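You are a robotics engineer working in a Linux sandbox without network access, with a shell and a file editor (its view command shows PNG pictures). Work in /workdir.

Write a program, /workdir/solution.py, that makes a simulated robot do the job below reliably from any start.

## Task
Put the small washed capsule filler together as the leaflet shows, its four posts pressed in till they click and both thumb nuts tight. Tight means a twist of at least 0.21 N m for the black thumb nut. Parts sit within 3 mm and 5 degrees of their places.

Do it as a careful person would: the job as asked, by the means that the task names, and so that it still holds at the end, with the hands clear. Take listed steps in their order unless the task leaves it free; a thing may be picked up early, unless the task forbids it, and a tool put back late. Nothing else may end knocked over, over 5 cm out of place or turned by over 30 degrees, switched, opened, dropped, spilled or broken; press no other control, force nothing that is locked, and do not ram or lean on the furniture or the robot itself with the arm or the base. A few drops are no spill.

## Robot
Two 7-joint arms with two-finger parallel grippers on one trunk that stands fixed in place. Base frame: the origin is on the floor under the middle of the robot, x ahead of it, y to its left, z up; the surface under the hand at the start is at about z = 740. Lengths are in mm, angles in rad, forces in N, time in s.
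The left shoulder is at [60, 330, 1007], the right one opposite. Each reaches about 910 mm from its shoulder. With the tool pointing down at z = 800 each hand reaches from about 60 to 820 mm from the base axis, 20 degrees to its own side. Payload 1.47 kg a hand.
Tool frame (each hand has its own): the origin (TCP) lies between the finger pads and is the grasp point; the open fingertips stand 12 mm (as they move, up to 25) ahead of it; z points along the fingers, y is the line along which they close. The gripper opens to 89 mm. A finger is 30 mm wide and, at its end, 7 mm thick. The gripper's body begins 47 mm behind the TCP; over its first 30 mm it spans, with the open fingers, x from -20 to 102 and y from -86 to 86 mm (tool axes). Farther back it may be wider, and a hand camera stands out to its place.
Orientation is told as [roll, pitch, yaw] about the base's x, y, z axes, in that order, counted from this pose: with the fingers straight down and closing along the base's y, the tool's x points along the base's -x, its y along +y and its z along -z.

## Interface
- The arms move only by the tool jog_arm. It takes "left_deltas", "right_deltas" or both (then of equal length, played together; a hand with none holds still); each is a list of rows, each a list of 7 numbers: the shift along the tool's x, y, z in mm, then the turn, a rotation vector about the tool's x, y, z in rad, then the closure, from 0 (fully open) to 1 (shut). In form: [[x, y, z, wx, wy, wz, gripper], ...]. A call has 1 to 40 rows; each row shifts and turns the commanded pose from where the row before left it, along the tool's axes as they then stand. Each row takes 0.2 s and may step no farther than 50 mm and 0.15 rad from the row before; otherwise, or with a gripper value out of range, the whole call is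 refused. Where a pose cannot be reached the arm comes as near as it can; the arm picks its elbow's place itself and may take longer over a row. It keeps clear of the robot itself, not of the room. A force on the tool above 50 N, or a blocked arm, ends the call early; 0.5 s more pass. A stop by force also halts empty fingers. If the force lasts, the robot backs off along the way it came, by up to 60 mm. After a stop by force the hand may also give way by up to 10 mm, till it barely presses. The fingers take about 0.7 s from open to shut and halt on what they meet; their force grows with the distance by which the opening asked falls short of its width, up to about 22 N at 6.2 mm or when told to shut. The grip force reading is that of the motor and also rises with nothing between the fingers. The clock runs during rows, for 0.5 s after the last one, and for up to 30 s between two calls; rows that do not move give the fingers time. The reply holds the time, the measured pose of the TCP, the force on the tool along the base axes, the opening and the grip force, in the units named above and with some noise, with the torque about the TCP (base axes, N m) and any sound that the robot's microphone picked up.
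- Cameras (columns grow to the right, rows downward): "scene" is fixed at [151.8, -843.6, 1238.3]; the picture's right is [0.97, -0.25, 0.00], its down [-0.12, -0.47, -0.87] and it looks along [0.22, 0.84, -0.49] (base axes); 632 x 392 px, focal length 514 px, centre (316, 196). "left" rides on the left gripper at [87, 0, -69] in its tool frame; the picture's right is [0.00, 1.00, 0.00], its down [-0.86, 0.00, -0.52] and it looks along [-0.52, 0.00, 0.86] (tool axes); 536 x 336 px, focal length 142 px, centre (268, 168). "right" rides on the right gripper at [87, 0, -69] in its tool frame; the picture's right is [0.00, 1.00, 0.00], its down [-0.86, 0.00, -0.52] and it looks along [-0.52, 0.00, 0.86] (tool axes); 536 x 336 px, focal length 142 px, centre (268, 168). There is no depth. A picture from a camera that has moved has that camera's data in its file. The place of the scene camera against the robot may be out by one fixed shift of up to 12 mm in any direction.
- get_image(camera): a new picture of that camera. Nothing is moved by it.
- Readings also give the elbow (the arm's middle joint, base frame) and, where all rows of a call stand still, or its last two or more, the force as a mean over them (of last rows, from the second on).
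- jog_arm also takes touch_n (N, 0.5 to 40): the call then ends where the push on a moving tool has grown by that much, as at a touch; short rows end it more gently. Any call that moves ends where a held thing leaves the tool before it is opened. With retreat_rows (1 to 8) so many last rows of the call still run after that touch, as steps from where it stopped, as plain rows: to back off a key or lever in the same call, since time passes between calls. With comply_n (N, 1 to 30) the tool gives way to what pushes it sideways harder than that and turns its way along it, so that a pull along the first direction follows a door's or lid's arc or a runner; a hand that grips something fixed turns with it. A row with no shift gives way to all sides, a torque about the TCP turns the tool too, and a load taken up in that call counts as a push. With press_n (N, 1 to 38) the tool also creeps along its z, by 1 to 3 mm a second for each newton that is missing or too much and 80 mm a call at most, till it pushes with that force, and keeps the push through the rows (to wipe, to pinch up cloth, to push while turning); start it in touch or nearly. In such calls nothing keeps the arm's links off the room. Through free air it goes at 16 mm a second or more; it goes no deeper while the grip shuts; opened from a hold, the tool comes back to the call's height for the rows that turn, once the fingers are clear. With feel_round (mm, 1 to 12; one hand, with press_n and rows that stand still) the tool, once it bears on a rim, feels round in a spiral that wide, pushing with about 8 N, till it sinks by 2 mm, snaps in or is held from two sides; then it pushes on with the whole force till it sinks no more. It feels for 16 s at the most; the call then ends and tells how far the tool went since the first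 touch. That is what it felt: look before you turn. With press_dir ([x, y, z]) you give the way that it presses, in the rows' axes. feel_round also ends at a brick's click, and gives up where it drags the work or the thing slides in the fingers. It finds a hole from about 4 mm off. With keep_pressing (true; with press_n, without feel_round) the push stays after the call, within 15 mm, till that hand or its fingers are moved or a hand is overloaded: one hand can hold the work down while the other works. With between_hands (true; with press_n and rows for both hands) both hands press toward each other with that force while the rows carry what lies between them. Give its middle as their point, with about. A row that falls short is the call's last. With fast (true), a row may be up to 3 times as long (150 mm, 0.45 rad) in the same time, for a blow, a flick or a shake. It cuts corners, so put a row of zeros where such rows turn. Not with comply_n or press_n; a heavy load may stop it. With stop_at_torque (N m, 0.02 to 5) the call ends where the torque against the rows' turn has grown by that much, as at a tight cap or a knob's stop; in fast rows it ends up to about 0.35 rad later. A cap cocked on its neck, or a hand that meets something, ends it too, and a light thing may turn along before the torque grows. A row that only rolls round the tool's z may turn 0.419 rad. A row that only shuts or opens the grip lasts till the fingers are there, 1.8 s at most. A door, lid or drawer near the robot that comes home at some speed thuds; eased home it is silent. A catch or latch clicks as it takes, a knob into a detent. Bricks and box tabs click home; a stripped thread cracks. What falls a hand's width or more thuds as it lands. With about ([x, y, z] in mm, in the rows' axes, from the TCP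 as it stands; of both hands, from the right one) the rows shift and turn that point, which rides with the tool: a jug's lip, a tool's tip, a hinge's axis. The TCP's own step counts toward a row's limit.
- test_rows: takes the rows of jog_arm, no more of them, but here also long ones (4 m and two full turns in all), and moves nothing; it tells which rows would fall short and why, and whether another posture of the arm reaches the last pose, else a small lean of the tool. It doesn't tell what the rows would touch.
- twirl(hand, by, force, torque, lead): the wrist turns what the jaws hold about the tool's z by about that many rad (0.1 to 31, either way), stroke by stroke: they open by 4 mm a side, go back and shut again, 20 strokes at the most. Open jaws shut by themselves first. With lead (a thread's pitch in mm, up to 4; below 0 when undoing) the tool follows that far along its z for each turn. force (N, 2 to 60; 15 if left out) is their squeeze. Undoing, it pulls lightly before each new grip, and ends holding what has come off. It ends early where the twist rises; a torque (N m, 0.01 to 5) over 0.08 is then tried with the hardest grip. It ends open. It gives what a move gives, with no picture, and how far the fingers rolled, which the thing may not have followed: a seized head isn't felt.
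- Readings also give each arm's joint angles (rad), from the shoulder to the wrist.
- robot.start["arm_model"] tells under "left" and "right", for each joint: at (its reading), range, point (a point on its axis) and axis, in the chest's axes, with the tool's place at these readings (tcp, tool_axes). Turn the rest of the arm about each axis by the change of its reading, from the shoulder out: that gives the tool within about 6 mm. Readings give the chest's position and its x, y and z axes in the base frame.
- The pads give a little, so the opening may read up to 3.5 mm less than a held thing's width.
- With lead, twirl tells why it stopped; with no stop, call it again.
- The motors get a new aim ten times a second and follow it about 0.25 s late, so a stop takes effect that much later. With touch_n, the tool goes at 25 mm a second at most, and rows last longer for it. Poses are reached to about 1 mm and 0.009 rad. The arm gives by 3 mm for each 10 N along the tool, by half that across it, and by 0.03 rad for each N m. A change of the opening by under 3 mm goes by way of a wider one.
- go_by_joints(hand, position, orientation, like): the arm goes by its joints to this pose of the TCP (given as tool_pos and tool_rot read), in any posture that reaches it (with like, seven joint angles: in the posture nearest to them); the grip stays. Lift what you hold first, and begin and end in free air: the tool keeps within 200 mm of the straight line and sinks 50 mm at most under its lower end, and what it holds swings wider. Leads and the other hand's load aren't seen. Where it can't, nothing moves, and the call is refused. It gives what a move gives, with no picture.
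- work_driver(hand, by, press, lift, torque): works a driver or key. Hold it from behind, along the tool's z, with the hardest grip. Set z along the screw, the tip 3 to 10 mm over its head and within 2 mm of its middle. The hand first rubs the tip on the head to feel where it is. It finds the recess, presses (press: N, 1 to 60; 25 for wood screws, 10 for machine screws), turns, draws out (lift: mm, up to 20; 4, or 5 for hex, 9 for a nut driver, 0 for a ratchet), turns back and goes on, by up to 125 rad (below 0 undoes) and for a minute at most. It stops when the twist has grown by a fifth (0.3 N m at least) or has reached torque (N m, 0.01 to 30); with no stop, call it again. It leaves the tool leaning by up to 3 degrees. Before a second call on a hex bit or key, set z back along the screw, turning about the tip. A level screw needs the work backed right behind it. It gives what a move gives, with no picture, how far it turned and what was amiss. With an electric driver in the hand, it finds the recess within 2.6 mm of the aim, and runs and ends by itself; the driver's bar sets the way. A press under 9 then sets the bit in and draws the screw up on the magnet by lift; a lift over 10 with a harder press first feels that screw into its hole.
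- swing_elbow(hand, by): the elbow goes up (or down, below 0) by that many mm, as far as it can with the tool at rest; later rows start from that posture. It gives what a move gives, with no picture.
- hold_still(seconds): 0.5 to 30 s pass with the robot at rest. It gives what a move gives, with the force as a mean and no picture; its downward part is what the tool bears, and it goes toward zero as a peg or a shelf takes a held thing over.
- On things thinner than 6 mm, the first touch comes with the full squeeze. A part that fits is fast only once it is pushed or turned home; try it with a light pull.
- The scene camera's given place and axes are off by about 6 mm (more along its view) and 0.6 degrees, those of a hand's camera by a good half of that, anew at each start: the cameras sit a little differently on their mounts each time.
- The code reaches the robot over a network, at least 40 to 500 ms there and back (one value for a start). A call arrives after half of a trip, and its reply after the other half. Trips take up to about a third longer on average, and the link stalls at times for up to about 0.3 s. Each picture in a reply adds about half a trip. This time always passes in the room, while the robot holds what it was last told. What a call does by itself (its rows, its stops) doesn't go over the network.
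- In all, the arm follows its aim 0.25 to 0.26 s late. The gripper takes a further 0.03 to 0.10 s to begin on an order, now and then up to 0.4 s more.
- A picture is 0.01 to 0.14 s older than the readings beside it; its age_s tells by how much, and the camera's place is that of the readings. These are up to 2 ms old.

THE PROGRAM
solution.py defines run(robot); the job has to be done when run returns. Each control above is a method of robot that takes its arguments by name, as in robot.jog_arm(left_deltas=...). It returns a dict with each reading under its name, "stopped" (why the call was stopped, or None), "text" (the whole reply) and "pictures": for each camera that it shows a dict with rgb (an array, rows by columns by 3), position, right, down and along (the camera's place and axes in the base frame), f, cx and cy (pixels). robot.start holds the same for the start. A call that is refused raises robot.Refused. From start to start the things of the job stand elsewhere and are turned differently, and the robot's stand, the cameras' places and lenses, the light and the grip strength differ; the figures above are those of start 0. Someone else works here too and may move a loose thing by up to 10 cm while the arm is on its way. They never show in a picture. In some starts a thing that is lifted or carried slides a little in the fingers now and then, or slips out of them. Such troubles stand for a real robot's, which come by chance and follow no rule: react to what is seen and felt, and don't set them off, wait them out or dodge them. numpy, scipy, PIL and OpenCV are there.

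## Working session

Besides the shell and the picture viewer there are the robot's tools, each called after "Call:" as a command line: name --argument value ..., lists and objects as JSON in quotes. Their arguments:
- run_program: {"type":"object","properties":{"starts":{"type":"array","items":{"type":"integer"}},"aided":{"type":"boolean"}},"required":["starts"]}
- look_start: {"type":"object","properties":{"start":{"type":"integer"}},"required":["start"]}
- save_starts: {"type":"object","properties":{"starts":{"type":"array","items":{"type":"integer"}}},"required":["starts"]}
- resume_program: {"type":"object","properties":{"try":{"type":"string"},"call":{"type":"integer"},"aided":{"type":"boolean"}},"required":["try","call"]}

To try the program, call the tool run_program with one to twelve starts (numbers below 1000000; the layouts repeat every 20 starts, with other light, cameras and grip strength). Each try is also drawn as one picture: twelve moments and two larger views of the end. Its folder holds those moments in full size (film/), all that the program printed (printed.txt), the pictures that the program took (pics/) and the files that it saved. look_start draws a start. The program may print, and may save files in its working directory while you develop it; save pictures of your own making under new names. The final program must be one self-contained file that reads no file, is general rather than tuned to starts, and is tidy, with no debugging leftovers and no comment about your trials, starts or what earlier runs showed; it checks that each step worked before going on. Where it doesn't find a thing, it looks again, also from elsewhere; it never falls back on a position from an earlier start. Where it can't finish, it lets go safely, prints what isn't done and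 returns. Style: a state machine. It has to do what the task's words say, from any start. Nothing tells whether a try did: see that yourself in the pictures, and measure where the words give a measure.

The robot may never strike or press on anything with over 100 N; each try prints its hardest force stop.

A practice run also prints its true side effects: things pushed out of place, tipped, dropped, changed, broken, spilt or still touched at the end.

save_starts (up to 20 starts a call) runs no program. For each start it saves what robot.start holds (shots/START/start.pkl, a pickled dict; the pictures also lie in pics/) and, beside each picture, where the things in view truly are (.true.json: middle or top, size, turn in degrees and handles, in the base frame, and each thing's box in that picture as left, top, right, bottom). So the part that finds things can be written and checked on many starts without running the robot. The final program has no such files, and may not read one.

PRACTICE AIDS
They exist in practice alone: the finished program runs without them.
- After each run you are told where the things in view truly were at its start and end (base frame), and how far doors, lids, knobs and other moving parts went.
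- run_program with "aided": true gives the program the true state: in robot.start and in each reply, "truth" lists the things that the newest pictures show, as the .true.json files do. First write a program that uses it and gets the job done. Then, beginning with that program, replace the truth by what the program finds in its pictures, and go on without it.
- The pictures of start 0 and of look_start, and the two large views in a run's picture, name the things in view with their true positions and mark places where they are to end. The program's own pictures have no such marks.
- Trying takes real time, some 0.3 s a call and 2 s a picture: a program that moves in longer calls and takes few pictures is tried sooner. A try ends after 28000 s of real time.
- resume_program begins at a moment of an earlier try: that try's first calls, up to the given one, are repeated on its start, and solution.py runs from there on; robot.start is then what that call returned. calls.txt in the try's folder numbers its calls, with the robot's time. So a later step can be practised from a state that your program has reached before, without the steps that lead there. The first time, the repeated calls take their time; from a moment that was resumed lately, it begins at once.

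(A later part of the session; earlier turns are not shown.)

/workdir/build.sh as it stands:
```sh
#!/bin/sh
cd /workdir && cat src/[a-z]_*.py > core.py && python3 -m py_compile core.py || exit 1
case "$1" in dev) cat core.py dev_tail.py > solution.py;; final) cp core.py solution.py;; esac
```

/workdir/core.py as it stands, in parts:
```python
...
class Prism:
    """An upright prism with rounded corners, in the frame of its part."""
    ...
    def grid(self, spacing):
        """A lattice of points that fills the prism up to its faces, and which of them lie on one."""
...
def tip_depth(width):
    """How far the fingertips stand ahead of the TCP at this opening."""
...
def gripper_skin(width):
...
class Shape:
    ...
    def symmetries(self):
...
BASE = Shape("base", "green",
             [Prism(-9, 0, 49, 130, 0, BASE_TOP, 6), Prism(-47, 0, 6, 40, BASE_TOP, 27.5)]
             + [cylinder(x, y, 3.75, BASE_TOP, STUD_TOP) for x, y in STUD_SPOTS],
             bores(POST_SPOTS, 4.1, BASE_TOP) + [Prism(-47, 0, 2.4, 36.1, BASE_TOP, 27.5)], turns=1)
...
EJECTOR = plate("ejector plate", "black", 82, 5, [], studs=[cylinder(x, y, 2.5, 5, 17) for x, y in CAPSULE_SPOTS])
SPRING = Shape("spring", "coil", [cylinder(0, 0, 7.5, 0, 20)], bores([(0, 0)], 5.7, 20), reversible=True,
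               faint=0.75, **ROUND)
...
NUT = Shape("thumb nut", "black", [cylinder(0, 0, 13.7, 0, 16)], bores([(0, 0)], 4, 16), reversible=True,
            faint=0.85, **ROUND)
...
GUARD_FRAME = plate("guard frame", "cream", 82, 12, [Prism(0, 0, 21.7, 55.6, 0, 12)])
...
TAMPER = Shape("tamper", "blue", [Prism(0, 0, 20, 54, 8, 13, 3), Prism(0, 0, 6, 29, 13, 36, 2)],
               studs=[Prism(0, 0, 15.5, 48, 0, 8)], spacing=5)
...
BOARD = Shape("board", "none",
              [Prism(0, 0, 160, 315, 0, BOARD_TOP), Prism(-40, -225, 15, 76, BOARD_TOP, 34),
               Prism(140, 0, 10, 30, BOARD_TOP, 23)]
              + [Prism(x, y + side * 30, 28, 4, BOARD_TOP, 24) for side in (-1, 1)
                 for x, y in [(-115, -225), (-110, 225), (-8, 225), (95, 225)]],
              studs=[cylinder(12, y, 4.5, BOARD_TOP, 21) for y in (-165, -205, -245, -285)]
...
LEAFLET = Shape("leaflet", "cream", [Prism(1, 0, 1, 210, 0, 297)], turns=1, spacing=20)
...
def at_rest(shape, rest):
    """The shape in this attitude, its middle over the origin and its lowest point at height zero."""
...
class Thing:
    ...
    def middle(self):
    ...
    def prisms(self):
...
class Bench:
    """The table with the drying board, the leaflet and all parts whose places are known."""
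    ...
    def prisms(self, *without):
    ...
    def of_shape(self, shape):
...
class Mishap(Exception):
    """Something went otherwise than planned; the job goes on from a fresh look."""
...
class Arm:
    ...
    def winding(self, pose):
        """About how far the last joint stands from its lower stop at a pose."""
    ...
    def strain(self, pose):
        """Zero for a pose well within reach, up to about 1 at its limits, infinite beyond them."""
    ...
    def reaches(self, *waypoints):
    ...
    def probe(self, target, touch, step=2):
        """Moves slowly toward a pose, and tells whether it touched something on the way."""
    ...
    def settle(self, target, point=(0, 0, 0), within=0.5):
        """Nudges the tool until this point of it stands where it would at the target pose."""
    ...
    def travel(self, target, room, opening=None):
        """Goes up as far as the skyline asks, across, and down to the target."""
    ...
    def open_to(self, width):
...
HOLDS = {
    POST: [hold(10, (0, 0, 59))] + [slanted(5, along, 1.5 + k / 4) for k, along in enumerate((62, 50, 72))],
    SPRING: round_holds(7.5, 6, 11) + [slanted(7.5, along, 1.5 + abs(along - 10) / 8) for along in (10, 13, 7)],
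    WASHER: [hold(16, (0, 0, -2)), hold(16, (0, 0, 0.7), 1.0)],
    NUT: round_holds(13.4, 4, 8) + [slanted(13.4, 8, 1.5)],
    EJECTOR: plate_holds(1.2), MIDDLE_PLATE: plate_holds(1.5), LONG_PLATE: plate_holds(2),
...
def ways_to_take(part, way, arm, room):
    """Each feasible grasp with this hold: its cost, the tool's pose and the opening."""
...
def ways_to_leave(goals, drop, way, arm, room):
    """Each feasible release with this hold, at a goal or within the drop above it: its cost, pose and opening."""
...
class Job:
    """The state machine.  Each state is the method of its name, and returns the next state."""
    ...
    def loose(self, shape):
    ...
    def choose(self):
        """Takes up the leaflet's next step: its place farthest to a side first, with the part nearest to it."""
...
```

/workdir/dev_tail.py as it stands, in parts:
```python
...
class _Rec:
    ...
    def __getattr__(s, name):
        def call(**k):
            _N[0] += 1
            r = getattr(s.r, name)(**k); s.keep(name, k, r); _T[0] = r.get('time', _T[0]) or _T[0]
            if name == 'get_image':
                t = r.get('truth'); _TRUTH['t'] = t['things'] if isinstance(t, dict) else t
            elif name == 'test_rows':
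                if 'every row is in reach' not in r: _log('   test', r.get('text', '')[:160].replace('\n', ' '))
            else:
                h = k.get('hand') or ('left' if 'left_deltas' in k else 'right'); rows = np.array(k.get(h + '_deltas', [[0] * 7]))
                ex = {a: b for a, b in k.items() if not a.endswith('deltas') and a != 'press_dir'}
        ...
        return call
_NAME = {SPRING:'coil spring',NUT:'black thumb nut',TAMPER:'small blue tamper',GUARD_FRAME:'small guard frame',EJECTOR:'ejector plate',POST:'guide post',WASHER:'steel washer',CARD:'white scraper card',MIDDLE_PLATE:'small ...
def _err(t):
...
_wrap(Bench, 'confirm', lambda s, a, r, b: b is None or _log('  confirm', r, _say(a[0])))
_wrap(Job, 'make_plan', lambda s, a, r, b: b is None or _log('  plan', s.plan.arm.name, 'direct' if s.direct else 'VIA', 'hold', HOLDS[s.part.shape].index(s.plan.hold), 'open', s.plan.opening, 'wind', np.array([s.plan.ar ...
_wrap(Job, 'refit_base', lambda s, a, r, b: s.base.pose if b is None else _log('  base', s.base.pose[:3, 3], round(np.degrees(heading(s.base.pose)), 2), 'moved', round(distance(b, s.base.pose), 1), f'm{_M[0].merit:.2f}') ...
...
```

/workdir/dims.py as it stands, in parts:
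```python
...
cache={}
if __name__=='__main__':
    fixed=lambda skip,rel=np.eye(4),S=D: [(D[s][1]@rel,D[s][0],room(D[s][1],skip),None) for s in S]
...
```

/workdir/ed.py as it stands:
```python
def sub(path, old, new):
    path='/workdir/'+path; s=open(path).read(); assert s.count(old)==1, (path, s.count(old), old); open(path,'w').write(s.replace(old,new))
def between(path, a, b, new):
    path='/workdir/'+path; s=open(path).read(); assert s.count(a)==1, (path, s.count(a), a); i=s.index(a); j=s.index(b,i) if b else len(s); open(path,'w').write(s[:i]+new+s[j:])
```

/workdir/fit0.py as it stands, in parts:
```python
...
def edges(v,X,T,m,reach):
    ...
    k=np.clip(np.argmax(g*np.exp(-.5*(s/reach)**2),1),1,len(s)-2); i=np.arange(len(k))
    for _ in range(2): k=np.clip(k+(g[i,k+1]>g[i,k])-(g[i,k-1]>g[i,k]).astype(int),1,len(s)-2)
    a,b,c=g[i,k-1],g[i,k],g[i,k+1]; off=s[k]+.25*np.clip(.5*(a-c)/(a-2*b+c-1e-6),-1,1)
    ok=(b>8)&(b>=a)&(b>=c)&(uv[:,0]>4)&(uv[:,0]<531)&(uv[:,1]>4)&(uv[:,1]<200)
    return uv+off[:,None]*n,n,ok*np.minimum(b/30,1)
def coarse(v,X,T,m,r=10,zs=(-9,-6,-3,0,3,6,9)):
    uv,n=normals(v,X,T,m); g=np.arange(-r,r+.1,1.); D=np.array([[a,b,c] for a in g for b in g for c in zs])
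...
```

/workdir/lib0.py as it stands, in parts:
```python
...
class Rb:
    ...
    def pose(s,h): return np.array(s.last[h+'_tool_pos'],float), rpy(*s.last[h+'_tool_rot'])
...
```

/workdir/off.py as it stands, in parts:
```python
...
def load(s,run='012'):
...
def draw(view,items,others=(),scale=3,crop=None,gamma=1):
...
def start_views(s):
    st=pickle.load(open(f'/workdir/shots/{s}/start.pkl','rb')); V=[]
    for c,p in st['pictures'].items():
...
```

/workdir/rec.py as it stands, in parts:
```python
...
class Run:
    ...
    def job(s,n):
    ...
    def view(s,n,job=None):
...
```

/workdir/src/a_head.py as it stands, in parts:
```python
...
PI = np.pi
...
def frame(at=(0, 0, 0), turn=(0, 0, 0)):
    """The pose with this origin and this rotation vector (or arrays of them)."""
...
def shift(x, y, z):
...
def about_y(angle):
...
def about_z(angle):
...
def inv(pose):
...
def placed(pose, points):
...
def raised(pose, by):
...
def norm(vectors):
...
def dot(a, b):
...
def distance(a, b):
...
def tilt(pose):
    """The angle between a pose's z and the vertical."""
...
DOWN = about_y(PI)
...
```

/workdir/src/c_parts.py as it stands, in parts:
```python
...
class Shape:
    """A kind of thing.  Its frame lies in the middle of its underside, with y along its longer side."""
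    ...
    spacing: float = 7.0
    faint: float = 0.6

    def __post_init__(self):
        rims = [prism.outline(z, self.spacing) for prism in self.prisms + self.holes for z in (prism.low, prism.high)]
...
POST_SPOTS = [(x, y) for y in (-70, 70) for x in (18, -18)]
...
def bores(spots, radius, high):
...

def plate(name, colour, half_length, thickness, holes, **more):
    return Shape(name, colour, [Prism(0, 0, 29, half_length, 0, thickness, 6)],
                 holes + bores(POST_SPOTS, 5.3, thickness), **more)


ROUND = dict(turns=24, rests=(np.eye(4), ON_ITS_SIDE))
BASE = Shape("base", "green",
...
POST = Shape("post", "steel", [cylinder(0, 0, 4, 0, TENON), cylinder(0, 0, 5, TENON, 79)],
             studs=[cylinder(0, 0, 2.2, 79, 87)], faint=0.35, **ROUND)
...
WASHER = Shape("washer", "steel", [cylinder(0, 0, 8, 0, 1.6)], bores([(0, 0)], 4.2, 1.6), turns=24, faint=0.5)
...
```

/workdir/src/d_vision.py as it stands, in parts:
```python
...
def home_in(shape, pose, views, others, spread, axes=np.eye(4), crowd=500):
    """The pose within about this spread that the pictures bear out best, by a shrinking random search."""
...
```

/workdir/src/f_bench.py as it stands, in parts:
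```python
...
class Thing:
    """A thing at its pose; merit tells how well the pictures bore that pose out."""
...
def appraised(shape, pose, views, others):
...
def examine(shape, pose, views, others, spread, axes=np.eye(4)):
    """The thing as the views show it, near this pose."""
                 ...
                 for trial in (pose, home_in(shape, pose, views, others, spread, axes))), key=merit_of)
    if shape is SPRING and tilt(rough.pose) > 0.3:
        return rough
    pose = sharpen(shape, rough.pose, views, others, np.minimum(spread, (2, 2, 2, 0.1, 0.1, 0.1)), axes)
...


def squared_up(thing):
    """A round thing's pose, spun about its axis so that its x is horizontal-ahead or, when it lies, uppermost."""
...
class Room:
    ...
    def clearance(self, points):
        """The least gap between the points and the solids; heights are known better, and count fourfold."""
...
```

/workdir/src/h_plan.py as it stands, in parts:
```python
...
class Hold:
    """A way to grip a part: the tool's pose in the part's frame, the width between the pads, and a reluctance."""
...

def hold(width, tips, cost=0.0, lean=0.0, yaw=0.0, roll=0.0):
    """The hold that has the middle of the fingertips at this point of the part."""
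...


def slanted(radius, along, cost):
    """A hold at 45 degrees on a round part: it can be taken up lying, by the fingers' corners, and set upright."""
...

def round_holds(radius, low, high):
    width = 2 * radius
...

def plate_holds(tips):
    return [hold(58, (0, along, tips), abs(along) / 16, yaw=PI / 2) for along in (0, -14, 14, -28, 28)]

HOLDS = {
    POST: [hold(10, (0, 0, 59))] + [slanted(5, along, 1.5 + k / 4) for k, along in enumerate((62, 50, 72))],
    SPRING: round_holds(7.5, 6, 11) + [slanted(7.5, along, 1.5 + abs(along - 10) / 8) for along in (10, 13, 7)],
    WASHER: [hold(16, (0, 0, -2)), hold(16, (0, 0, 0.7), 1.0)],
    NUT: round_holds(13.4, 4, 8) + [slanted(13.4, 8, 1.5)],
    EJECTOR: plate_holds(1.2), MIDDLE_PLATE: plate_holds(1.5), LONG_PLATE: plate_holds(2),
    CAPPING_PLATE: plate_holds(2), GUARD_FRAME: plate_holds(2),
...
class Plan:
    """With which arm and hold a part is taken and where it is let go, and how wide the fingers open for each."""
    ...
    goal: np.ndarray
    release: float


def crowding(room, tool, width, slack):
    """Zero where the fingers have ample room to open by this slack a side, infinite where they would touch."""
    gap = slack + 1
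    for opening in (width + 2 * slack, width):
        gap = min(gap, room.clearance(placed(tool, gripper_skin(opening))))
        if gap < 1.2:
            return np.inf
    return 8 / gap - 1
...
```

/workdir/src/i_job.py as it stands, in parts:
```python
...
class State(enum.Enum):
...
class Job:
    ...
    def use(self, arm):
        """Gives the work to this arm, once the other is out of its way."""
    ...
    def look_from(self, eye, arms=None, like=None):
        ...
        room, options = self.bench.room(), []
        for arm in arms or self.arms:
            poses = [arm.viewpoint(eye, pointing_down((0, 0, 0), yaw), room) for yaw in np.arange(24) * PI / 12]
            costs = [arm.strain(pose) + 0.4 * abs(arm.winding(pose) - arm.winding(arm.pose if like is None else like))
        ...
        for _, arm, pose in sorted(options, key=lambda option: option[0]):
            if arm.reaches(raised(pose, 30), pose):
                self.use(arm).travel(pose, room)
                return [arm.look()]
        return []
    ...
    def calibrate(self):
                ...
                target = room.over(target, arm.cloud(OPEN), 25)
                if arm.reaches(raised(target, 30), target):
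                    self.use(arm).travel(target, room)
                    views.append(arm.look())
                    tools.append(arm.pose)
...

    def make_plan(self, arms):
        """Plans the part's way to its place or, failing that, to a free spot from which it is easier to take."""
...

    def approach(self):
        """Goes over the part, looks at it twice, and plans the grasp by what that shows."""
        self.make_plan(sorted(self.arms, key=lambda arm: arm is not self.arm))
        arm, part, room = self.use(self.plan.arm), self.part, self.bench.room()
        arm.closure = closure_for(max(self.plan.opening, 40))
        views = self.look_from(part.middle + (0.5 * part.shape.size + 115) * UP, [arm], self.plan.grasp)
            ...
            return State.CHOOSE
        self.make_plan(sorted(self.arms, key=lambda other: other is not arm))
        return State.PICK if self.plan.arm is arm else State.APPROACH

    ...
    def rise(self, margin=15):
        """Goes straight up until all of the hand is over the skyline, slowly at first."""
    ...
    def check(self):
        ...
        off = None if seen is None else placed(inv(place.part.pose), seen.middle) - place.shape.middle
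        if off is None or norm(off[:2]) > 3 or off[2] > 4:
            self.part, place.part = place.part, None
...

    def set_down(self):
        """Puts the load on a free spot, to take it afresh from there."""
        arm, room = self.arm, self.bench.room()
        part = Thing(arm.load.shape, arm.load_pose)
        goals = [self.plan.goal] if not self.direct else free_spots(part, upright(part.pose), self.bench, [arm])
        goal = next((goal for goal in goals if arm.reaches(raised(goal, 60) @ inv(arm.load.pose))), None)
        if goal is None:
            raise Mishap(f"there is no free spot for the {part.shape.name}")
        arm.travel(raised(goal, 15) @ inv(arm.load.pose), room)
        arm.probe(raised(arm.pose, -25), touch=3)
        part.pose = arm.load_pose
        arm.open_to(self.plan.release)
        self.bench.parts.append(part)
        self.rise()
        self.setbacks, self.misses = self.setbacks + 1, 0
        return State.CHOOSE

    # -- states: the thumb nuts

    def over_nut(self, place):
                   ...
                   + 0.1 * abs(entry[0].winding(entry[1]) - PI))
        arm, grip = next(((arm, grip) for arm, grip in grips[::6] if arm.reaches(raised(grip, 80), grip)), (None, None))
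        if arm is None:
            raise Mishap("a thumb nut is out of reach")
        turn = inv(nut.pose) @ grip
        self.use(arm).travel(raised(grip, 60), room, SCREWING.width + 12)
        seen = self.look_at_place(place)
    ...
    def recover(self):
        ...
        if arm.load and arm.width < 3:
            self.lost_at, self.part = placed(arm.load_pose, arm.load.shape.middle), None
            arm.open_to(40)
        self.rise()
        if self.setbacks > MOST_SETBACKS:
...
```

```bash
cd /workdir; ./L 015_start6 0 999 "CHOOSE\|RECOV\|>>" | awk '/APPROACH long/{f=1} f' | head -60; grep -h "load shift" runs/015_start*/log.txt | sed 's/  */ /g' | cut -c1-200 | sed 's/.*load shift//; s/ \[[^]]*\] yaw[^ ]*//'
```

```text
[327 587s] APPROACH long plate
[328 587s] plan right direct hold 0 open 72 wind [2.38 2.16] goal [495.07 -40.04 794.7]
[330 590s] jog r 8 [309.1 -128.6 875.3] [0.01 -0. -1.84] F [0.1 0.3 0.7] M -0.01 w 72.0 
[332 592s] jog r 3 [333.9 -39. 811.4] [-0. 0. -1.56] F [-0.1 -0.2 -0.9] M -0.01 w 72.0 
[333 592s] confirm True long plate m1.65 [334.77 -40.15 770.] yaw0.0 tilt0.0 err[-0.23 -0.15 0.] tt 0
[334 592s] plan right direct hold 0 open 72 wind [2.38 2.16] goal [495.07 -40.04 794.7]
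[334 592s] PICK long plate
[335 594s] jog r 2 [335.3 -39.1 805.7] [-0. 0. -1.57] F [0. 0.4 0.6] M -0.03 w 72.0 
[336 594s] jog r 1 [334.1 -40. 805.8] [-0. 0. -1.57] F [0.9 -0.4 0.3] M 0.01 w 72.0 
[337 595s] jog r 1 [335.4 -40.2 804.8] [-0. 0. -1.57] F [-0.7 0.1 -0.5] M 0.0 w 72.0 
[338 597s] jog r 6 {'touch_n': 4} [333.7 -40.5 788.3] [0.01 -0. -1.57] F [-0.3 -0.1 0.4] M -0.01 w 72.0 
[339 598s] jog r 1 [334.8 -40.9 787.] [-0. 0. -1.57] F [0.4 -0.2 0.] M 0.01 w 72.0 
[340 599s] jog r 2 [334.8 -40.8 787.2] [-0. 0. -1.57] F [0.9 -0.5 0.9] M 0.02 w 58.1 
[341 601s] jog r 4 [335.4 -40.4 813.9] [0. 0. -1.57] F [0.2 -0.1 0.2] M 0.02 w 0.1 {'stopped': 'row 4 (right hand): the held thing left the tool; the commanded pose is now the'}
[341 601s] MISHAP the long plate left the fingers
[342 603s] jog r 2 [335.4 -40.4 813.9] [0. 0. -1.57] F [-0.1 0.2 -0.2] M -0.01 w 40.2 
[342 603s] SEARCH long plate
[344 604s] jog r 4 [316.7 -189.7 859.] [-0. 0. -1.31] F [0.1 -0.5 0.1] M 0.0 w 40.2 
[347 606s] jog r 4 [337.2 -63.3 860.1] [0. -0. -1.05] F [0.3 -1. -0.3] M -0.04 w 40.2 
[348 606s] cand long plate m1.18 [334.33 -65.37 770.39] yaw0.1 tilt0.6 
[348 606s] APPROACH long plate
[349 606s] plan right direct hold 0 open 72 wind [2.33 2.16] goal [495.07 -40.04 794.7]
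[351 616s] jog r 6 [307.5 -150.4 877.3] [0. 0. -1.83] F [0.5 0.3 0.1] M -0.01 w 71.9 
[353 618s] jog r 3 [335.8 -66.3 812.7] [-0.01 0.01 -1.57] F [0.4 0. 0.2] M -0.01 w 71.9 
[354 618s] confirm True long plate m1.33 [334.64 -65.75 769.84] yaw-0.1 tilt0.9 
[355 618s] plan right direct hold 0 open 72 wind [2.34 2.16] goal [495.07 -40.04 794.7]
[355 618s] PICK long plate
[356 620s] jog r 2 [333.1 -65.2 805.5] [0.01 0. -1.57] F [-0.6 -0.4 0.3] M 0.0 w 71.9 
[357 621s] jog r 1 [333.1 -66.3 804.5] [0.01 0. -1.57] F [0.4 0.3 -0.4] M 0.03 w 71.9 
[358 622s] jog r 1 [334.2 -65.5 804.7] [0.01 0. -1.57] F [-0.6 0.9 0.5] M -0.01 w 71.9 
[359 624s] jog r 6 {'touch_n': 4} [334.6 -65.1 786.1] [0.01 0. -1.57] F [0.6 0.7 -0.3] M -0.03 w 71.9 
[360 625s] jog r 2 [334.5 -65.3 785.9] [0.01 0. -1.58] F [0.4 0.6 -0.3] M 0.04 w 58.0 
[361 627s] jog r 4 [334. -65.2 813.9] [0.01 -0. -1.58] F [-0.2 0.7 -1.3] M -0.04 w 58.0 
[361 627s] CARRY long plate
[362 628s] jog r 4 [430.9 -39.3 894.1] [0. 0. -1.57] F [-0.7 0.5 -0.4] M 0.0 w 58.0 
[363 628s] load shift [-0.44 0.06 0.33] [0.28 0.17 -0.04] long plate m1.24 [430.99 -40.2 877.71] yaw-179.7 tilt0.2 | before 
[363 628s] base [494.1 -40.06 752.] -0.06 moved 1.0 m0.89
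[363 628s] SEAT long plate
[364 630s] jog r 2 [492.7 -41. 888.5] [0.01 -0. -1.57] F [0.6 0.5 -1.4] M 0.01 w 58.0 
[365 631s] jog r 5 {'touch_n': 6.0} [493.7 -37. 871.] [0.01 -0. -1.57] F [-0.2 0.5 -0.2] M 0.01 w 58.0 
[366 632s] jog r 1 [494.6 -39.2 870.8] [0.01 -0. -1.57] F [-0.4 -0.1 -2.] M 0.01 w 58.0 
[367 633s] jog r 1 [493.8 -38.2 871.4] [0.01 -0. -1.57] F [0. -0.2 -1.7] M -0.03 w 58.0 
[368 634s] jog r 1 [493.3 -40.4 871.5] [0.01 -0. -1.57] F [-0.4 -0.6 -2.] M -0.01 w 58.0 
[369 634s] jog r 1 [494.1 -38.5 871.9] [0.01 0. -1.57] F [-0.5 -0.3 -0.8] M -0.01 w 58.0 
[370 635s] jog r 1 [494.1 -38.8 871.7] [0.01 -0. -1.57] F [-0.1 0.7 -1.7] M -0.02 w 58.0 
[371 637s] jog r 28 {'touch_n': 6.0} [495.5 -39.1 867.8] [0.01 0. -1.57] F [-0.7 -0.4 -0.6] M 0.02 w 58.0 {'stopped': 'row 6 (right hand): TOUCH
[372 654s] jog r 3 {'press_n': 8.0, 'feel_round': 4} [495.6 -38. 867.4] [0.01 0. -1.59] F [-0.8 0.4 4.9] M 0.06 w 58.0 {'the right tool went since the first touch': '[0.3, 0.9, -0.2]'}
[372 654s] MISHAP the long plate does not find its way
[373 655s] jog r 2 [496.2 -40.2 879.1] [0.01 -0. -1.57] F [-0.5 -0.3 -0.4] M -0.01 w 58.0 
[374 656s] jog r 1 [495.8 -37.3 882.6] [0.01 0.01 -1.59] F [0.5 -0.8 -1.1] M 0.01 w 58.0 
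[374 656s] CARRY long plate
[375 657s] jog r 2 [428. -39.5 892.9] [0.01 -0.01 -1.58] F [0.1 0.7 -0.7] M -0.02 w 58.0 
[376 657s] load shift [0.17 -0.03 -0.38] [-0.03 -0.02 0.14] long plate m1.27 [428.1 -40.37 876.89] yaw179.5 tilt0.4 | before 
[376 657s] base [494.42 -40.07 752.] -0.12 moved 0.3 m0.80
[376 657s] SEAT long plate
[377 659s] jog r 2 [495.8 -38.6 889.6] [-0. 0. -1.57] F [-0.1 0. -1.5] M -0.01 w 58.0 
[378 660s] jog r 5 {'touch_n': 6.0} [493. -38.9 871.5] [0.01 -0. -1.57] F [0.7 -0.2 -1.9] M 0.0 w 58.0 
[379 661s] jog r 1 [494.3 -39.1 871.3] [0.01 -0. -1.57] F [0.2 0. -0.9] M -0.01 w 58.0 
[380 663s] jog r 28 {'touch_n': 6.0} [495.6 -38.9 867.4] [0.01 0. -1.56] F [-0.7 0.1 0.4] M 0.0 w 58.0 {'stopped': 'row 5 (right hand): TOUCH
[381 680s] jog r 3 {'press_n': 8.0, 'feel_round': 4} [495.7 -38.2 867.1] [0.01 0. -1.55] F [0.1 -1.2 7.9] M 0.05 w 58.0 {'the right tool went since the first touch': '[0.0, 0.8, -0.2]'}
 [0. 0. 0.] [0. 0. 0.] post m0.26 tilt5.3 err[-0.92 0.25 15.3 ] true tilt 1 | before err[-0.4 0.57 -0.5 ] true tilt 1
 [0. 0. 0.] [0. 0. 0.] post m0.38 tilt1.4 err[-0.32 0.14 0.06] true tilt 0 | before err[ 0.02 0.2 -0.4 ] true tilt 0
 [0. 0. 0.] [0. 0. 0.] post m0.29 tilt1.0 err[-0.76 -0.45 1.51] true tilt 1 | before err[-0.33 -0.57 -0.2 ] true tilt 1
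 [0. 0. 0.] [0. 0. 0.] post m0.35 tilt1.2 | before 
 [0. 0. 0.] [0. 0. 0.] post m0.33 tilt1.3 err[ 0.58 -0.11 0.11] true tilt 0 | before err[ 0.6 -0.18 -0.3 ] true tilt 0
 [0. 0. 0.] [0. 0. 0.] post m0.37 tilt0.7 err[0.14 0.14 0.36] true tilt 1 | before err[0.18 0.05 0.4 ] true tilt 1
 [0. 0. 0.] [0. 0. 0.] post m0.49 tilt1.6 err[-0.2 0.39 -0.43] true tilt 0 | before err[-0.29 0.49 -0.3 ] true tilt 0
 [0. 0. 0.] [0. 0. 0.] post m0.44 tilt1.1 | before 
 [0. 0. 0.] [0. 0. 0.] post m0.25 tilt0.6 err[ 0.33 0.54 10. ] true tilt 0 | before err[-0.41 0.29 0.5 ] true tilt 0
 [0. 0. 0.] [0. 0. 0.] post m0.32 tilt0.9 err[-0.32 -0.34 -0.41] true tilt 0 | before err[-0.37 -0.52 -0.51] true tilt 0
 [0. 0. 0.] [0. 0. 0.] post m0.18 tilt1.3 err[ 0.22 -1.11 11.4 ] true tilt 0 | before err[-0.35 -0.84 -0.5 ] true tilt 0
 [0. 0. 0.] [0. 0. 0.] post m0.50 tilt1.6 | before 
 [ 0.09 -0.22 1.8 ] [0.14 2.04 0.12] ejector plate m0.82 tilt2.2 err[-0.15 -0.41 -2.2 ] true tilt 0 | before err[-0.36 -0.31 -0.4 ] true tilt 0
 [0. 0. 0.] [0. 0. 0.] spring m0.75 tilt0.4 err[-1.25 -0.07 0.35] true tilt 1 | before err[-0.16 0.2 -1.41] true tilt 1
 [0. 0. 0.] [0. 0. 0.] post m0.27 tilt2.7 err[-0.37 -0.1 12.25] true tilt 0 | before err[-0.6 0.05 0.1 ] true tilt 0
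 [0. 0. 0.] [0. 0. 0.] post m0.40 tilt0.8 err[0.48 0.07 0.44] true tilt 1 | before err[0.15 0.17 0.41] true tilt 1
 [0. 0. 0.] [0. 0. 0.] post m0.23 tilt1.1 err[ 0.25 -0.24 -0.56] true tilt 0 | before err[-0.17 -0.1 -0.6 ] true tilt 0
 [0. 0. 0.] [0. 0. 0.] post m0.38 tilt1.3 | before 
 [ 0.12 0.04 -0.06] [-0.14 0.17 -0.16] ejector plate m0.98 tilt0.3 err[-0.73 -0.17 0.56] true tilt 0 | before err[-0.77 -0.28 0.5 ] true tilt 0
 [0. 0. 0.] [0. 0. 0.] spring m0.71 tilt4.4 err[ 1.2 1.03 16.44] true tilt 2 | before err[-0.01 0.09 1.09] true tilt 2
 [0. 0. 0.] [0. 0. 0.] spring m0.61 tilt1.5 err[ 0.45 -0.58 0.39] true tilt 0 | before err[0.09 0.39 0.13] true tilt 0
 [0. 0. 0.] [0. 0. 0.] spring m0.71 tilt0.8 err[ 0.2 -0.84 0.31] true tilt 0 | before err[-0.27 0.05 0.43] true tilt 0
 [0. 0. 0.] [0. 0. 0.] spring m0.87 tilt3.8 err[ 1.76 -0.64 15.34] true tilt 1 | before err[-0.23 -0.23 1.08] true tilt 1
 [-0.44 0.06 0.33] [ 0.28 0.17 -0.04] long plate m1.24 tilt0.2 | before 
 [ 0.17 -0.03 -0.38] [-0.03 -0.02 0.14] long plate m1.27 tilt0.4 | before 
 [-0.08 0. -0.13] [ 0.22 0.02 -0.01] long plate m1.27 tilt0.2 | before 
```

```bash
cd /workdir; python3 - <<'E'
from rec import *
import time
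R=Run('015_start4'); J=R.job(261)
for p in J.loose(SPRING): print(p.middle,tilt(p.pose),p.pose[:3,2])
print(J.bench.board.pose[:3,3])
place=[p for p in J.steps[2] if not p.part]
for pl in place: print((J.base.pose@pl.pose)[:3,3])
for part in J.loose(SPRING):
  room=J.bench.room(part)
  for k,way in enumerate(HOLDS[SPRING]):
    t=time.time()
    tk=list(ways_to_take(part,way,J.arms[0],room)); t1=time.time()
    goals=[J.base.pose@place[0].pose@s for s in SPRING.symmetries()[:24]]
    lv=list(ways_to_leave(goals,45,way,J.arms[0],room))
    print(part.middle.round(),k,len(tk),round(min([c for c,*_ in tk],default=-1),2),len(lv),round(min([c for c,*_ in lv],default=-1),2),round(t1-t,2),round(time.time()-t1,2))
  break
ims=[]
for n in (89,92): 
    v=R.view(n,J); p=min(J.loose(SPRING),key=lambda p:p.middle[0]); ims.append(draw(v,[(SPRING,p.pose),(BOARD,J.bench.board.pose)],scale=6,crop=50))
grid(ims,scale=1)
E
```

```text
[311.7  201.74 747.35] 1.5677331202053704 [1.   0.09 0.  ]
[507.86 -46.61 761.87] 0.0015264378201850597 [ 0. -0.  1.]
[434.67 -19.92 762.14] 0.0030246619376535808 [-0. -0.  1.]
[484.68 110.03 740.  ]
[562.13  40.3  774.7 ]
[526.13  40.3  774.7 ]
[526.13 180.3  774.7 ]
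[312. 202. 747.] 0 0 -1 12 2.2 0.0 2.38
[312. 202. 747.] 1 0 -1 22 2.2 0.0 2.59
[312. 202. 747.] 2 0 -1 21 2.18 0.0 2.14
[312. 202. 747.] 3 0 -1 20 2.18 0.0 2.05
[312. 202. 747.] 4 0 -1 19 2.2 0.0 1.8
[312. 202. 747.] 5 0 -1 17 2.2 0.0 1.74
[312. 202. 747.] 6 0 -1 7 2.5 0.02 0.98
[312. 202. 747.] 7 0 -1 7 2.5 0.03 1.08
[312. 202. 747.] 8 0 -1 7 2.5 0.02 0.97
```

View /workdir/v/a.png

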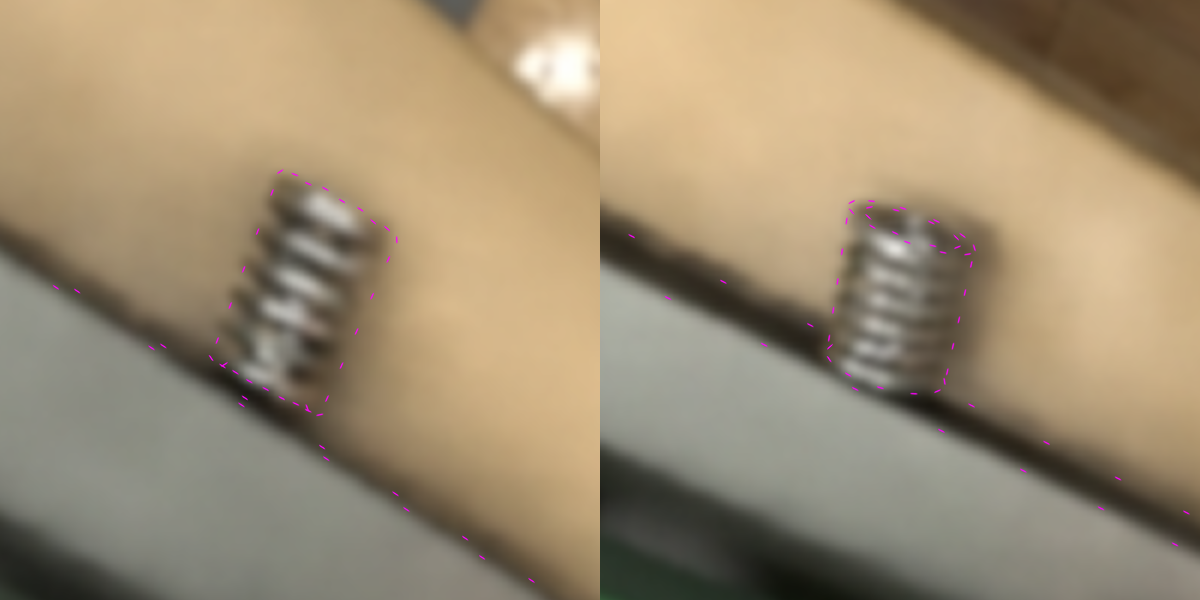

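```bash
cd /workdir
python3 - <<'E'
from ed import *
sub('src/h_plan.py','''def round_holds(''','''def crosswise(radius, along, cost):
    """A hold from straight above on a round part that lies."""
    return hold(2 * radius, (1.3 - min(radius, 9), 0, along), cost, lean=PI / 2)


def round_holds(''')
between('src/h_plan.py','HOLDS = {','    WASHER:','''HOLDS = {
    POST: [hold(10, (0, 0, 59))] + [slanted(5, along, 1.5 + k / 4) for k, along in enumerate((62, 50, 72))]
    + [crosswise(5, along, 3 + abs(along - 45) / 30) for along in (45, 25, 65)],
    SPRING: round_holds(7.5, 6, 11) + [slanted(7.5, along, 1.5 + abs(along - 10) / 8) for along in (10, 13, 7)]
    + [crosswise(7.5, along, 3 + abs(along - 10) / 8) for along in (10, 16, 21)],
''')
sub('src/h_plan.py',"[slanted(13.4, 8, 1.5)],","[slanted(13.4, 8, 1.5), crosswise(13.4, 8, 3)],")
between('src/h_plan.py','def crowding(',None,'''def crowding(room, tool, width, slacks):
    """How tight it is for the fingers, from zero to infinite, with the best of these slacks a side; and the opening."""
    tightest = room.clearance(placed(tool, gripper_skin(width)))
    best = (np.inf, width)
    for slack in slacks if tightest > 1.2 else ():
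        gap = min(tightest, slack + 1, room.clearance(placed(tool, gripper_skin(width + 2 * slack))))
        if gap > 1.2:
            best = min(best, (8 / gap - 1, width + 2 * slack))
        if gap >= min(tightest, slack):
            break
    return best


def is_workable(tool, arm):
    return tool[2, 2] < -0.5 and np.isfinite(arm.strain(tool))


class Planner:
    """Finds ways to bring a part to one of some goals, or to within a drop above it."""

    def __init__(self, shape, goals, drop, room):
        self.shape, self.goals, self.drop, self.room = shape, goals, drop, room
        self.leaves = functools.lru_cache(maxsize=None)(lambda way, arm: list(self.ways_to_leave(way, arm)))

    def ways_to_take(self, part, way, arm):
        """Each feasible grasp with this hold: its cost, the tool's pose and the opening."""
        for symmetry in self.shape.symmetries():
            tool = squared_up(part) @ symmetry @ way.grip
            if abs(tool[2, 1]) < (0.1 if self.shape.turns > 2 else 0.6) and is_workable(tool, arm):
                cost, opening = crowding(self.room, tool, way.width, (7, 4))
                if np.isfinite(cost):
                    yield cost + arm.strain(tool) + 0.08 * abs(arm.winding(tool) - arm.winding(arm.pose)), tool, opening

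    def ways_to_leave(self, way, arm):
        """Each feasible release with this hold: its cost, the part's pose and the opening."""
        for goal in self.goals:
            if is_workable(goal @ way.grip, arm):
                cost, release, height = min((*crowding(self.room, raised(goal, height) @ way.grip, way.width, (4, 2.5)),
                                             height) for height in {0, 0.6 * self.drop})
                if np.isfinite(cost):
                    yield cost + arm.strain(goal @ way.grip), raised(goal, height), release

    def plans(self, part, arms, shunned=()):
        """Plans that differ from one another, the easiest first.  The first of the arms is preferred."""
        plans = []
        for way, (rank, arm) in itertools.product(HOLDS[self.shape], enumerate(arms)):
            if plans and min(cost for cost, _ in plans) < way.cost + 0.9:
                continue
            for take, grasp, opening in self.ways_to_take(part, way, arm):
                failed = sum(distance(grasp, old) < 8 and dot(grasp[:3, 1], old[:3, 1]) ** 2 > 0.8 for old in shunned)
                for leave, goal, release in self.leaves(way, arm):
                    turning = abs(arm.winding(goal @ way.grip) - arm.winding(grasp))
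                    cost = way.cost + take + leave + 0.1 * turning + 0.4 * rank + failed
                    plans.append((cost, Plan(arm, way, grasp, opening, goal, release)))
        distinct = []
        for _, plan in sorted(plans, key=lambda entry: entry[0]):
            alike = [old for old in distinct if old.arm is plan.arm]
            if len(alike) < 8 and not any(np.allclose(plan.attitudes, old.attitudes, atol=0.4) for old in alike):
                distinct.append(plan)
        return distinct


def free_spots(part, bench):
    """Poses in which the part would rest on the board or the table with ample room, the nearest first."""
    room, shape = bench.room(part), part.shape
    rest = max(shape.rests, key=lambda rest: abs(rest[2, 2]) if abs(part.pose[2, 2]) > 0.7 else -abs(rest[2, 2]))
    spots = placed(bench.board.pose, [(x, y, 0) for x in range(-140, 170, 25) for y in range(-450, 450, 25)])
    margins = 22 * np.array([(0, 0, 0), (1, 0, 0), (-1, 0, 0), (0, 1, 0), (0, -1, 0)])
    for at in spots[np.argsort(norm(spots - part.middle))]:
        near = room.solids.near(at, shape.size + 130)
        for yaw in np.arange(4 if shape.turns <= 2 or tilt(rest) else 1) * PI / 4:
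            resting = about_z(yaw) @ at_rest(shape, rest)
            heights = near.heights((placed(resting, shape.bulk)[:, None] + margins).reshape(-1, 3) + at)
            if np.ptp(heights) < 1 and heights[0] < bench.board_top + 1 and norm((at - part.middle)[:2]) > 25:
                yield shift(at[0], at[1], heights[0]) @ resting
''')
sub('src/h_plan.py','''    release: float
''','''    release: float

    @property
    def ends(self):
        return np.array([self.grasp, self.goal @ self.hold.grip])

    @property
    def attitudes(self):
        return self.ends[:, :3, :3]
''')
between('src/i_job.py','    def make_plan(','    def approach(','''    def first_in_reach(self, plans):
        for plan in plans:
            if self.use(plan.arm).reaches(*(raised(end, height) for end in plan.ends for height in (100, 0, 100))):
                return plan
        return None

    def make_plan(self):
        """Plans the part's way to its place or, failing that, to a free spot from which there is such a way."""
        part, shape, room = self.part, self.part.shape, self.bench.room(self.part)
        arms = sorted(self.arms, key=lambda arm: arm is not self.arm)
        goals = [self.base.pose @ self.place.pose @ symmetry for symmetry in shape.symmetries()[:shape.turns]]
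        onward = Planner(shape, goals, self.place.drop, room)
        self.plan, self.direct = self.first_in_reach(onward.plans(part, arms, self.shunned)), True
        spots = (spot for spot in itertools.islice(free_spots(part, self.bench), 0, 900, 3)
                 if onward.plans(Thing(shape, spot), arms))
        for spot in itertools.islice(spots, 0 if self.plan else 8):
            turned_spots = [spot @ symmetry for symmetry in shape.symmetries()]
            plans = Planner(shape, turned_spots, 0, room).plans(part, arms, self.shunned)
            self.plan, self.direct = self.first_in_reach(plans[:4]), False
            if self.plan:
                break
        if self.plan is None:
            raise Mishap(f"the {shape.name} cannot be taken as it lies")

''')
sub('src/i_job.py','''        self.make_plan(sorted(self.arms, key=lambda arm: arm is not self.arm))
        arm, part, room = self.use(self.plan.arm), self.part, self.bench.room()
''','''        self.make_plan()
        arm, part, room = self.arm, self.part, self.bench.room()
''')
sub('src/i_job.py','''        self.make_plan(sorted(self.arms, key=lambda other: other is not arm))
''','''        self.make_plan()
''')
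sub('src/i_job.py','''            if arm.reaches(raised(pose, 30), pose):
                self.use(arm).travel(pose, room)
''','''            if self.use(arm).reaches(raised(pose, 30), pose):
                arm.travel(pose, room)
''')
sub('src/i_job.py',"for arm in arms or self.arms:\n            poses","for arm in arms or ([self.arm] if self.arm.load else self.arms):\n            poses")
sub('src/i_job.py','''                if arm.reaches(raised(target, 30), target):
                    self.use(arm).travel(target, room)
''','''                if self.use(arm).reaches(raised(target, 30), target):
                    arm.travel(target, room)
''')
sub('src/i_job.py','''        arm, grip = next(((arm, grip) for arm, grip in grips[::6] if arm.reaches(raised(grip, 80), grip)), (None, None))
        if arm is None:
            raise Mishap("a thumb nut is out of reach")
        turn = inv(nut.pose) @ grip
        self.use(arm).travel(''','''        grip = next((grip for arm, grip in grips[::6] if self.use(arm).reaches(raised(grip, 80), grip)), None)
        if grip is None:
            raise Mishap("a thumb nut is out of reach")
        turn = inv(nut.pose) @ grip
        self.arm.travel(''')
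between('src/i_job.py','    def set_down(','    # -- states: the thumb nuts','''    def set_down(self):
        """Puts the load on the free spot planned for it, or else back where it was taken, to take it afresh."""
        arm = self.arm
        goal = self.part.pose if self.direct or self.misses else self.plan.goal
        arm.travel(raised(goal, 30) @ inv(arm.load.pose), self.bench.room())
        arm.probe(raised(goal, 15) @ inv(arm.load.pose), touch=3, step=4)
        arm.settle(raised(goal, 15) @ inv(arm.load.pose), arm.load.pose[:3, 3])
        arm.probe(raised(arm.pose, -25), touch=3)
        self.part.pose, self.part.racked = goal, self.part.racked and goal is self.part.pose
        arm.open_to(self.plan.release)
        self.bench.parts.append(self.part)
        self.rise()
        self.setbacks, self.misses = self.setbacks + 1, 0
        return State.CHOOSE

''')
# dropped: first hypothesis is that it fell back
sub('src/i_job.py','''            self.lost_at, self.part = placed(arm.load_pose, arm.load.shape.middle), None
            arm.open_to(40)
''','''            last_seen = Thing(arm.load.shape, arm.load_pose).middle
            if norm((last_seen - self.part.middle)[:2]) < 10:
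                self.bench.parts.append(self.part)
            else:
                self.lost_at = last_seen
            self.misses = 0
            arm.open_to(40)
''')
sub('src/i_job.py',"if off is None or norm(off[:2]) > 3 or off[2] > 4:","if off is None or norm(off[:2]) > 3.5 or off[2] > (4 if place.shape.turns == 2 else 9):")
# aliases
sub('src/c_parts.py','''    faint: float = 0.6
''','''    faint: float = 0.6
    repeats: tuple = ()
''')
sub('src/c_parts.py','''def plate(name, colour, half_length, thickness, holes, **more):
    return Shape(name, colour, [Prism(0, 0, 29, half_length, 0, thickness, 6)],
                 holes + bores(POST_SPOTS, 5.3, thickness), **more)
''','''def plate(name, colour, half_length, thickness, holes, **more):
    """A plate's holes repeat, so it looks much the same when shifted by their pitch."""
    repeats = tuple(shift(13 * i, 13 * j, 0) for i, j in [(-1, 0), (1, 0), (0, -1), (0, 1), (0, -2), (0, 2)])
    return Shape(name, colour, [Prism(0, 0, 29, half_length, 0, thickness, 6)],
                 holes + bores(POST_SPOTS, 5.3, thickness), repeats=repeats, **more)
''')
sub('src/f_bench.py','''    if shape is SPRING and tilt(rough.pose) > 0.3:
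''','''    for _ in range(2):
        rough = max([rough] + [appraised(shape, rough.pose @ step, views, others) for step in shape.repeats],
                    key=merit_of)
    if shape is SPRING and tilt(rough.pose) > 0.3:
''')
sub('dev_tail.py',"HOLDS[s.part.shape].index(s.plan.hold), 'open', s.plan.opening,","HOLDS[s.part.shape].index(s.plan.hold), 'open', s.plan.opening, s.plan.release,")
E
./build.sh dev; cat > t6.py <<'E'
from rec import *
import time
class Rb:
    Refused=Exception
    def test_rows(s,**k): return {'every row is in reach':1}
def offline(J):
    for a in J.arms: a.robot=Rb()
    J.use=lambda arm:arm
    return J
if __name__=='__main__':
  R=Run('015_start4'); J=offline(R.job(261))
  J.place=[p for p in J.steps[2] if not p.part][0]
  for part in J.loose(SPRING):
    J.part=part; t=time.time(); J.make_plan(); p=J.plan
    print(part.middle,J.direct,p.arm.name,HOLDS[SPRING].index(p.hold),p.opening,p.release,p.goal[:3,3],p.goal[:3,2],p.grasp[:3,3],round(time.time()-t,1))
    if not J.direct:
        J.bench.parts.remove(part); part.pose=p.goal; J.bench.parts.append(part); t=time.time(); J.make_plan(); p=J.plan
        print('  then',J.direct,p.arm.name,HOLDS[SPRING].index(p.hold),p.opening,p.release,p.goal[:3,3],p.ends[:,:3,2],p.ends[:,:3,0],round(time.time()-t,1))
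E
python3 t6.py
```

```text
[311.7  201.74 747.35] False left 11 29.0 23.0 [584.68 260.03 759.5 ] [1. 0. 0.] [300.68 200.79 766.1 ] 5.0
  then True left 7 23.0 23.0 [562.13  40.3  801.7 ] [[-0.71  0.   -0.71]
 [ 0.71 -0.   -0.71]] [[ 0.71  0.   -0.71]
 [ 0.71 -0.    0.71]] 0.7
[507.86 -46.61 761.87] True left 1 29.0 23.0 [562.13  40.3  801.7 ] [0. 0. 1.] [507.87 -46.64 787.85] 5.6Traceback (most recent call last):
  File "/workdir/t6.py", line 14, in <module>
    J.part=part; t=time.time(); J.make_plan(); p=J.plan
                                ~~~~~~~~~~~^^
  File "/workdir/core.py", line 1580, in make_plan
    raise Mishap(f"the {shape.name} cannot be taken as it lies")
core.Mishap: the spring cannot be taken as it lies
```

```bash
cd /workdir; python3 - <<'E'
from ed import *
between('src/h_plan.py','def hold(','def plate_holds','''def hold(width, tips, cost=0.0, lean=0.0, yaw=0.0):
    """The hold that has the middle of the fingertips at this point of the part."""
    return Hold(shift(*tips) @ about_z(yaw) @ about_y(lean) @ DOWN @ shift(0, 0, -tip_depth(width)), width, cost)


def standing_holds(radius, low, high, highest):
    """Holds on an upright round part; those higher up, off the middle or leaning are for tight corners."""
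    holds = [hold(2 * radius, (0, 0, low))]
    for z, cost in ((high, 0.4), (highest, 1.2)):
        holds += [hold(2 * radius, (aside, 0, z), cost + abs(aside) / 12) for aside in (0, -6, 6, -11, 11)]
    return holds + [hold(2 * radius, (0, 0, high), 1.2, lean) for lean in (-0.35, 0.35)]


def lying_holds(radius, slanted, crosswise):
    """Holds on a round part that lies, at these spots along it.

    At 45 degrees, by the fingers' corners, it can be set upright; from straight above it can only be moved."""
    corner, bottom = 15 * np.sqrt(0.5), 1.3 - min(radius, 9)
    holds = [hold(2 * radius, (bottom + corner, 0, z - corner), 1.5 + k / 3, PI / 4) for k, z in enumerate(slanted)]
    holds += [hold(2 * radius, (bottom, 0, z), 3 + k / 2, PI / 2) for k, z in enumerate(crosswise)]
    return holds + [replace(way, grip=way.grip @ about_z(PI)) for way in holds]


''')
between('src/h_plan.py','    POST: [hold(10','    WASHER:','''    POST: [hold(10, (0, 0, 59))] + lying_holds(5, (62, 50, 72), (45, 25, 65)),
    SPRING: standing_holds(7.5, 6, 11, 14.5) + lying_holds(7.5, (10, 13, 7), (10, 16, 21)),
''')
sub('src/h_plan.py',"NUT: round_holds(13.4, 4, 8) + [slanted(13.4, 8, 1.5), crosswise(13.4, 8, 3)],","NUT: standing_holds(13.4, 4, 8, 11) + lying_holds(13.4, (8,), (8, 16)),")
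sub('src/h_plan.py',"way.width, (7, 4))","way.width, (7, 4, 2.7))")
sub('src/h_plan.py',"itertools.product(HOLDS[self.shape], enumerate(arms))","itertools.product(sorted(HOLDS[self.shape], key=lambda way: way.cost), enumerate(arms))")
sub('src/h_plan.py',"""            if plans and min(cost for cost, _ in plans) < way.cost + 0.9:
                continue
""","""            if len(plans) > 8 and min(cost for cost, _ in plans) < way.cost + 0.4 * rank + 3:
                continue
""")
E
./build.sh dev; cat > t7.py <<'E'
# plan the whole job offline from the truth of each layout
from rec import *
from off import start_views
from t6 import Rb, offline
import time, os
N={'coil spring':SPRING,'black thumb nut':NUT,'small blue tamper':TAMPER,'small guard frame':GUARD_FRAME,'ejector plate':EJECTOR}
LF=pickle.load(open('leaflets.pkl','rb')) if os.path.exists('leaflets.pkl') else {}
for s in map(int,sys.argv[1:]):
    V,board,TT=start_views(s)
    st=pickle.load(open(f'shots/{s}/start.pkl','rb')); rb=Rb(); rb.start=st
    J=offline(Job(rb)); J.bench=B=Bench(board)
    if s not in LF:
        LF[s]=home_in(LEAFLET,B.leaflet.pose,V,B.prisms(B.leaflet),(30,35,.5,.003,.003,.14),crowd=1200); pickle.dump(LF,open('leaflets.pkl','wb'))
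    B.leaflet.pose=LF[s]
    for a in J.arms: a.pose=a.home
    for t in TT:
        sh=N.get(t['name'])
        if not sh: continue
        if sh.turns==2:
            p=B.of_shape(sh)[0]; p.pose=frame(t['centre'],(0,0,np.radians(t['yaw']-90)))@shift(*-sh.middle)
            if t['tilt']>3: p.pose=p.pose
        elif all(norm(p.middle-t['centre'])>3 for p in B.of_shape(sh)):
            B.parts.append(Thing(sh,frame(t['centre'],(0,0,np.radians(t['yaw']-90)))@about_y(np.radians(t['tilt']))@shift(*-sh.middle)))
    J.base=B.of_shape(BASE)[0]; out=[]; t0=time.time(); J.arm=J.arms[1]
    while True:
        J.nuts_tight=True; stt=J.choose()
        if stt is State.WITHDRAW: break
        nm=J.place.shape.name[:3]
        if stt is State.SEARCH:
            out.append(nm+'?'); J.place.part=Thing(J.place.shape,J.base.pose@J.place.pose); B.parts.append(J.place.part); continue
        try:
            for k in range(3):
                J.make_plan(); p=J.plan; J.arm=p.arm; p.arm.pose=p.goal@p.hold.grip
                room=B.room(J.part); g=room.clearance(placed(p.grasp,gripper_skin(p.opening))); g2=room.clearance(placed(p.ends[1],gripper_skin(p.release)))
                h=HOLDS[J.part.shape].index(p.hold)
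                out.append(f"{nm}{p.arm.name[0].upper()}{h or ''}"+('' if J.direct else 'VIA')+(f'(t{g:.1f})' if g<2.4 else '')+(f'(r{g2:.1f})' if g2<2.4 else '')+(f'(s{(p.opening-p.hold.width)/2:.0f})' if p.opening-p.hold.width<7 else ''))
                if J.direct: break
                J.part.pose=p.goal
        except Mishap as m: out.append(f'{nm}FAIL{J.part.middle.round()}')
        J.part.pose=J.base.pose@J.place.pose; J.place.part=J.part
        if J.part.shape is NUT: J.part.pose=raised(J.part.pose,-6)
    print(s,f'{time.time()-t0:.0f}s',' '.join(out),flush=True)
E
export OMP_NUM_THREADS=1; python3 - <<'E'
import pickle,os
pickle.dump({},open('/workdir/leaflets.pkl','wb'))
E
(timeout 560 python3 t7.py 0 1 2 3 4 5 6 7 8 9 > /tmp/a.txt 2>&1 & timeout 560 python3 t7.py 10 11 12 13 14 15 16 17 18 19 > /tmp/b.txt 2>&1; wait); cat /tmp/a.txt /tmp/b.txt
```

```text
0 6s posR posR posR posR ejeL sprL sprL1 sprR sprR lonR wasR wasR thu? thu? midR capR guaR scrR1 tamR
1 8s posR posR posR posR ejeL sprR sprL sprR6 sprR lonR wasR wasR thu? thu? midR capL guaL scrL1 tamL
2 8s posR posR posR posR ejeL sprL sprL1 sprL1 sprR lonR wasR wasR thu? thu? midR capL guaL scrL1 tamL
3 4s posR posR posR posR ejeL sprR sprR sprR sprR lonR wasR wasR thu? thu? midR capL guaL scrL1 tamR
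4 13s posL posL posL posL ejeL sprL sprL21 sprL1 sprL6(t2.1) lonL wasL wasL thuL thu? midL capL guaL scrL1 tamR
5 3s posR posR posR posR ejeL sprR sprR sprR spr? lonR wasR wasR thu? thu? midR capR guaR scrR1 tamR
6 4s posR posR posR posR ejeL sprL sprR sprR sprR lonR wasR wasR thu? thu? midR capR guaR scrR1 tamR
7 4s posR posR posR posR ejeL sprL sprL sprR2 sprR lonR wasR wasR thu? thu? midR capL guaL scrL tamR
8 5s posR posR posR posR ejeL sprL sprL1 sprL6 sprL lonL wasL wasL thu? thu? midR capL guaL scrL1 tamR
9 6s posR posR posR posR ejeR sprR6 sprR sprR2 sprR19 lonR wasR wasR thu? thu? midR capR guaL scrL1 tamR
10 7s posR posR posR posR ejeL3 sprR1 sprR sprR sprR lonR wasR wasR thu? thu? midR capR guaR scrR1 tamR
11 7s posR posR posR posR ejeL sprL sprL2 sprR2 sprR lonR wasR wasR thu? thu? midR capL guaR scrR1 tamR
12 5s posR posR posR posR ejeL sprL sprL sprL1 sprR20 lonR wasR wasR thu? thu? midR capL guaL scrL1 tamR
13 6s posR posR posR posR ejeL sprL3 sprL sprL1 sprR6 lonR wasR wasR thu? thu? midR capR guaL scrL1 tamR
14 4s posR posR posR posR ejeL sprL sprL sprR sprR lonR wasR wasR thu? thu? midR capR guaR scrR1 tamR
15 5s posR posR posR posR ejeL sprL sprL2 sprL19 sprL lonL wasL wasL thu? thu? midR capR guaL scrL1 tamR
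16 5s posR posR posR posR ejeR sprR1 sprR sprR sprR lonR wasR wasR thu? thu? midR capR guaR scrR1 tamR
17 4s posR posR posR posR ejeL sprL sprL sprL sprL lonL wasL wasL thu? thu? midL capL guaL scrL1 tamR
18 4s posR posR posR posR ejeL sprL sprL sprR sprR lonR wasR wasR thu? thu? midR capL guaR scrR1 tamR
19 42s posR posR posR posR ejeL sprL sprR2 sprR6 sprR lonR wasR wasR thuFAIL[ 573. -365.  752.] thu? midR capR guaR scrR1 tamR
```

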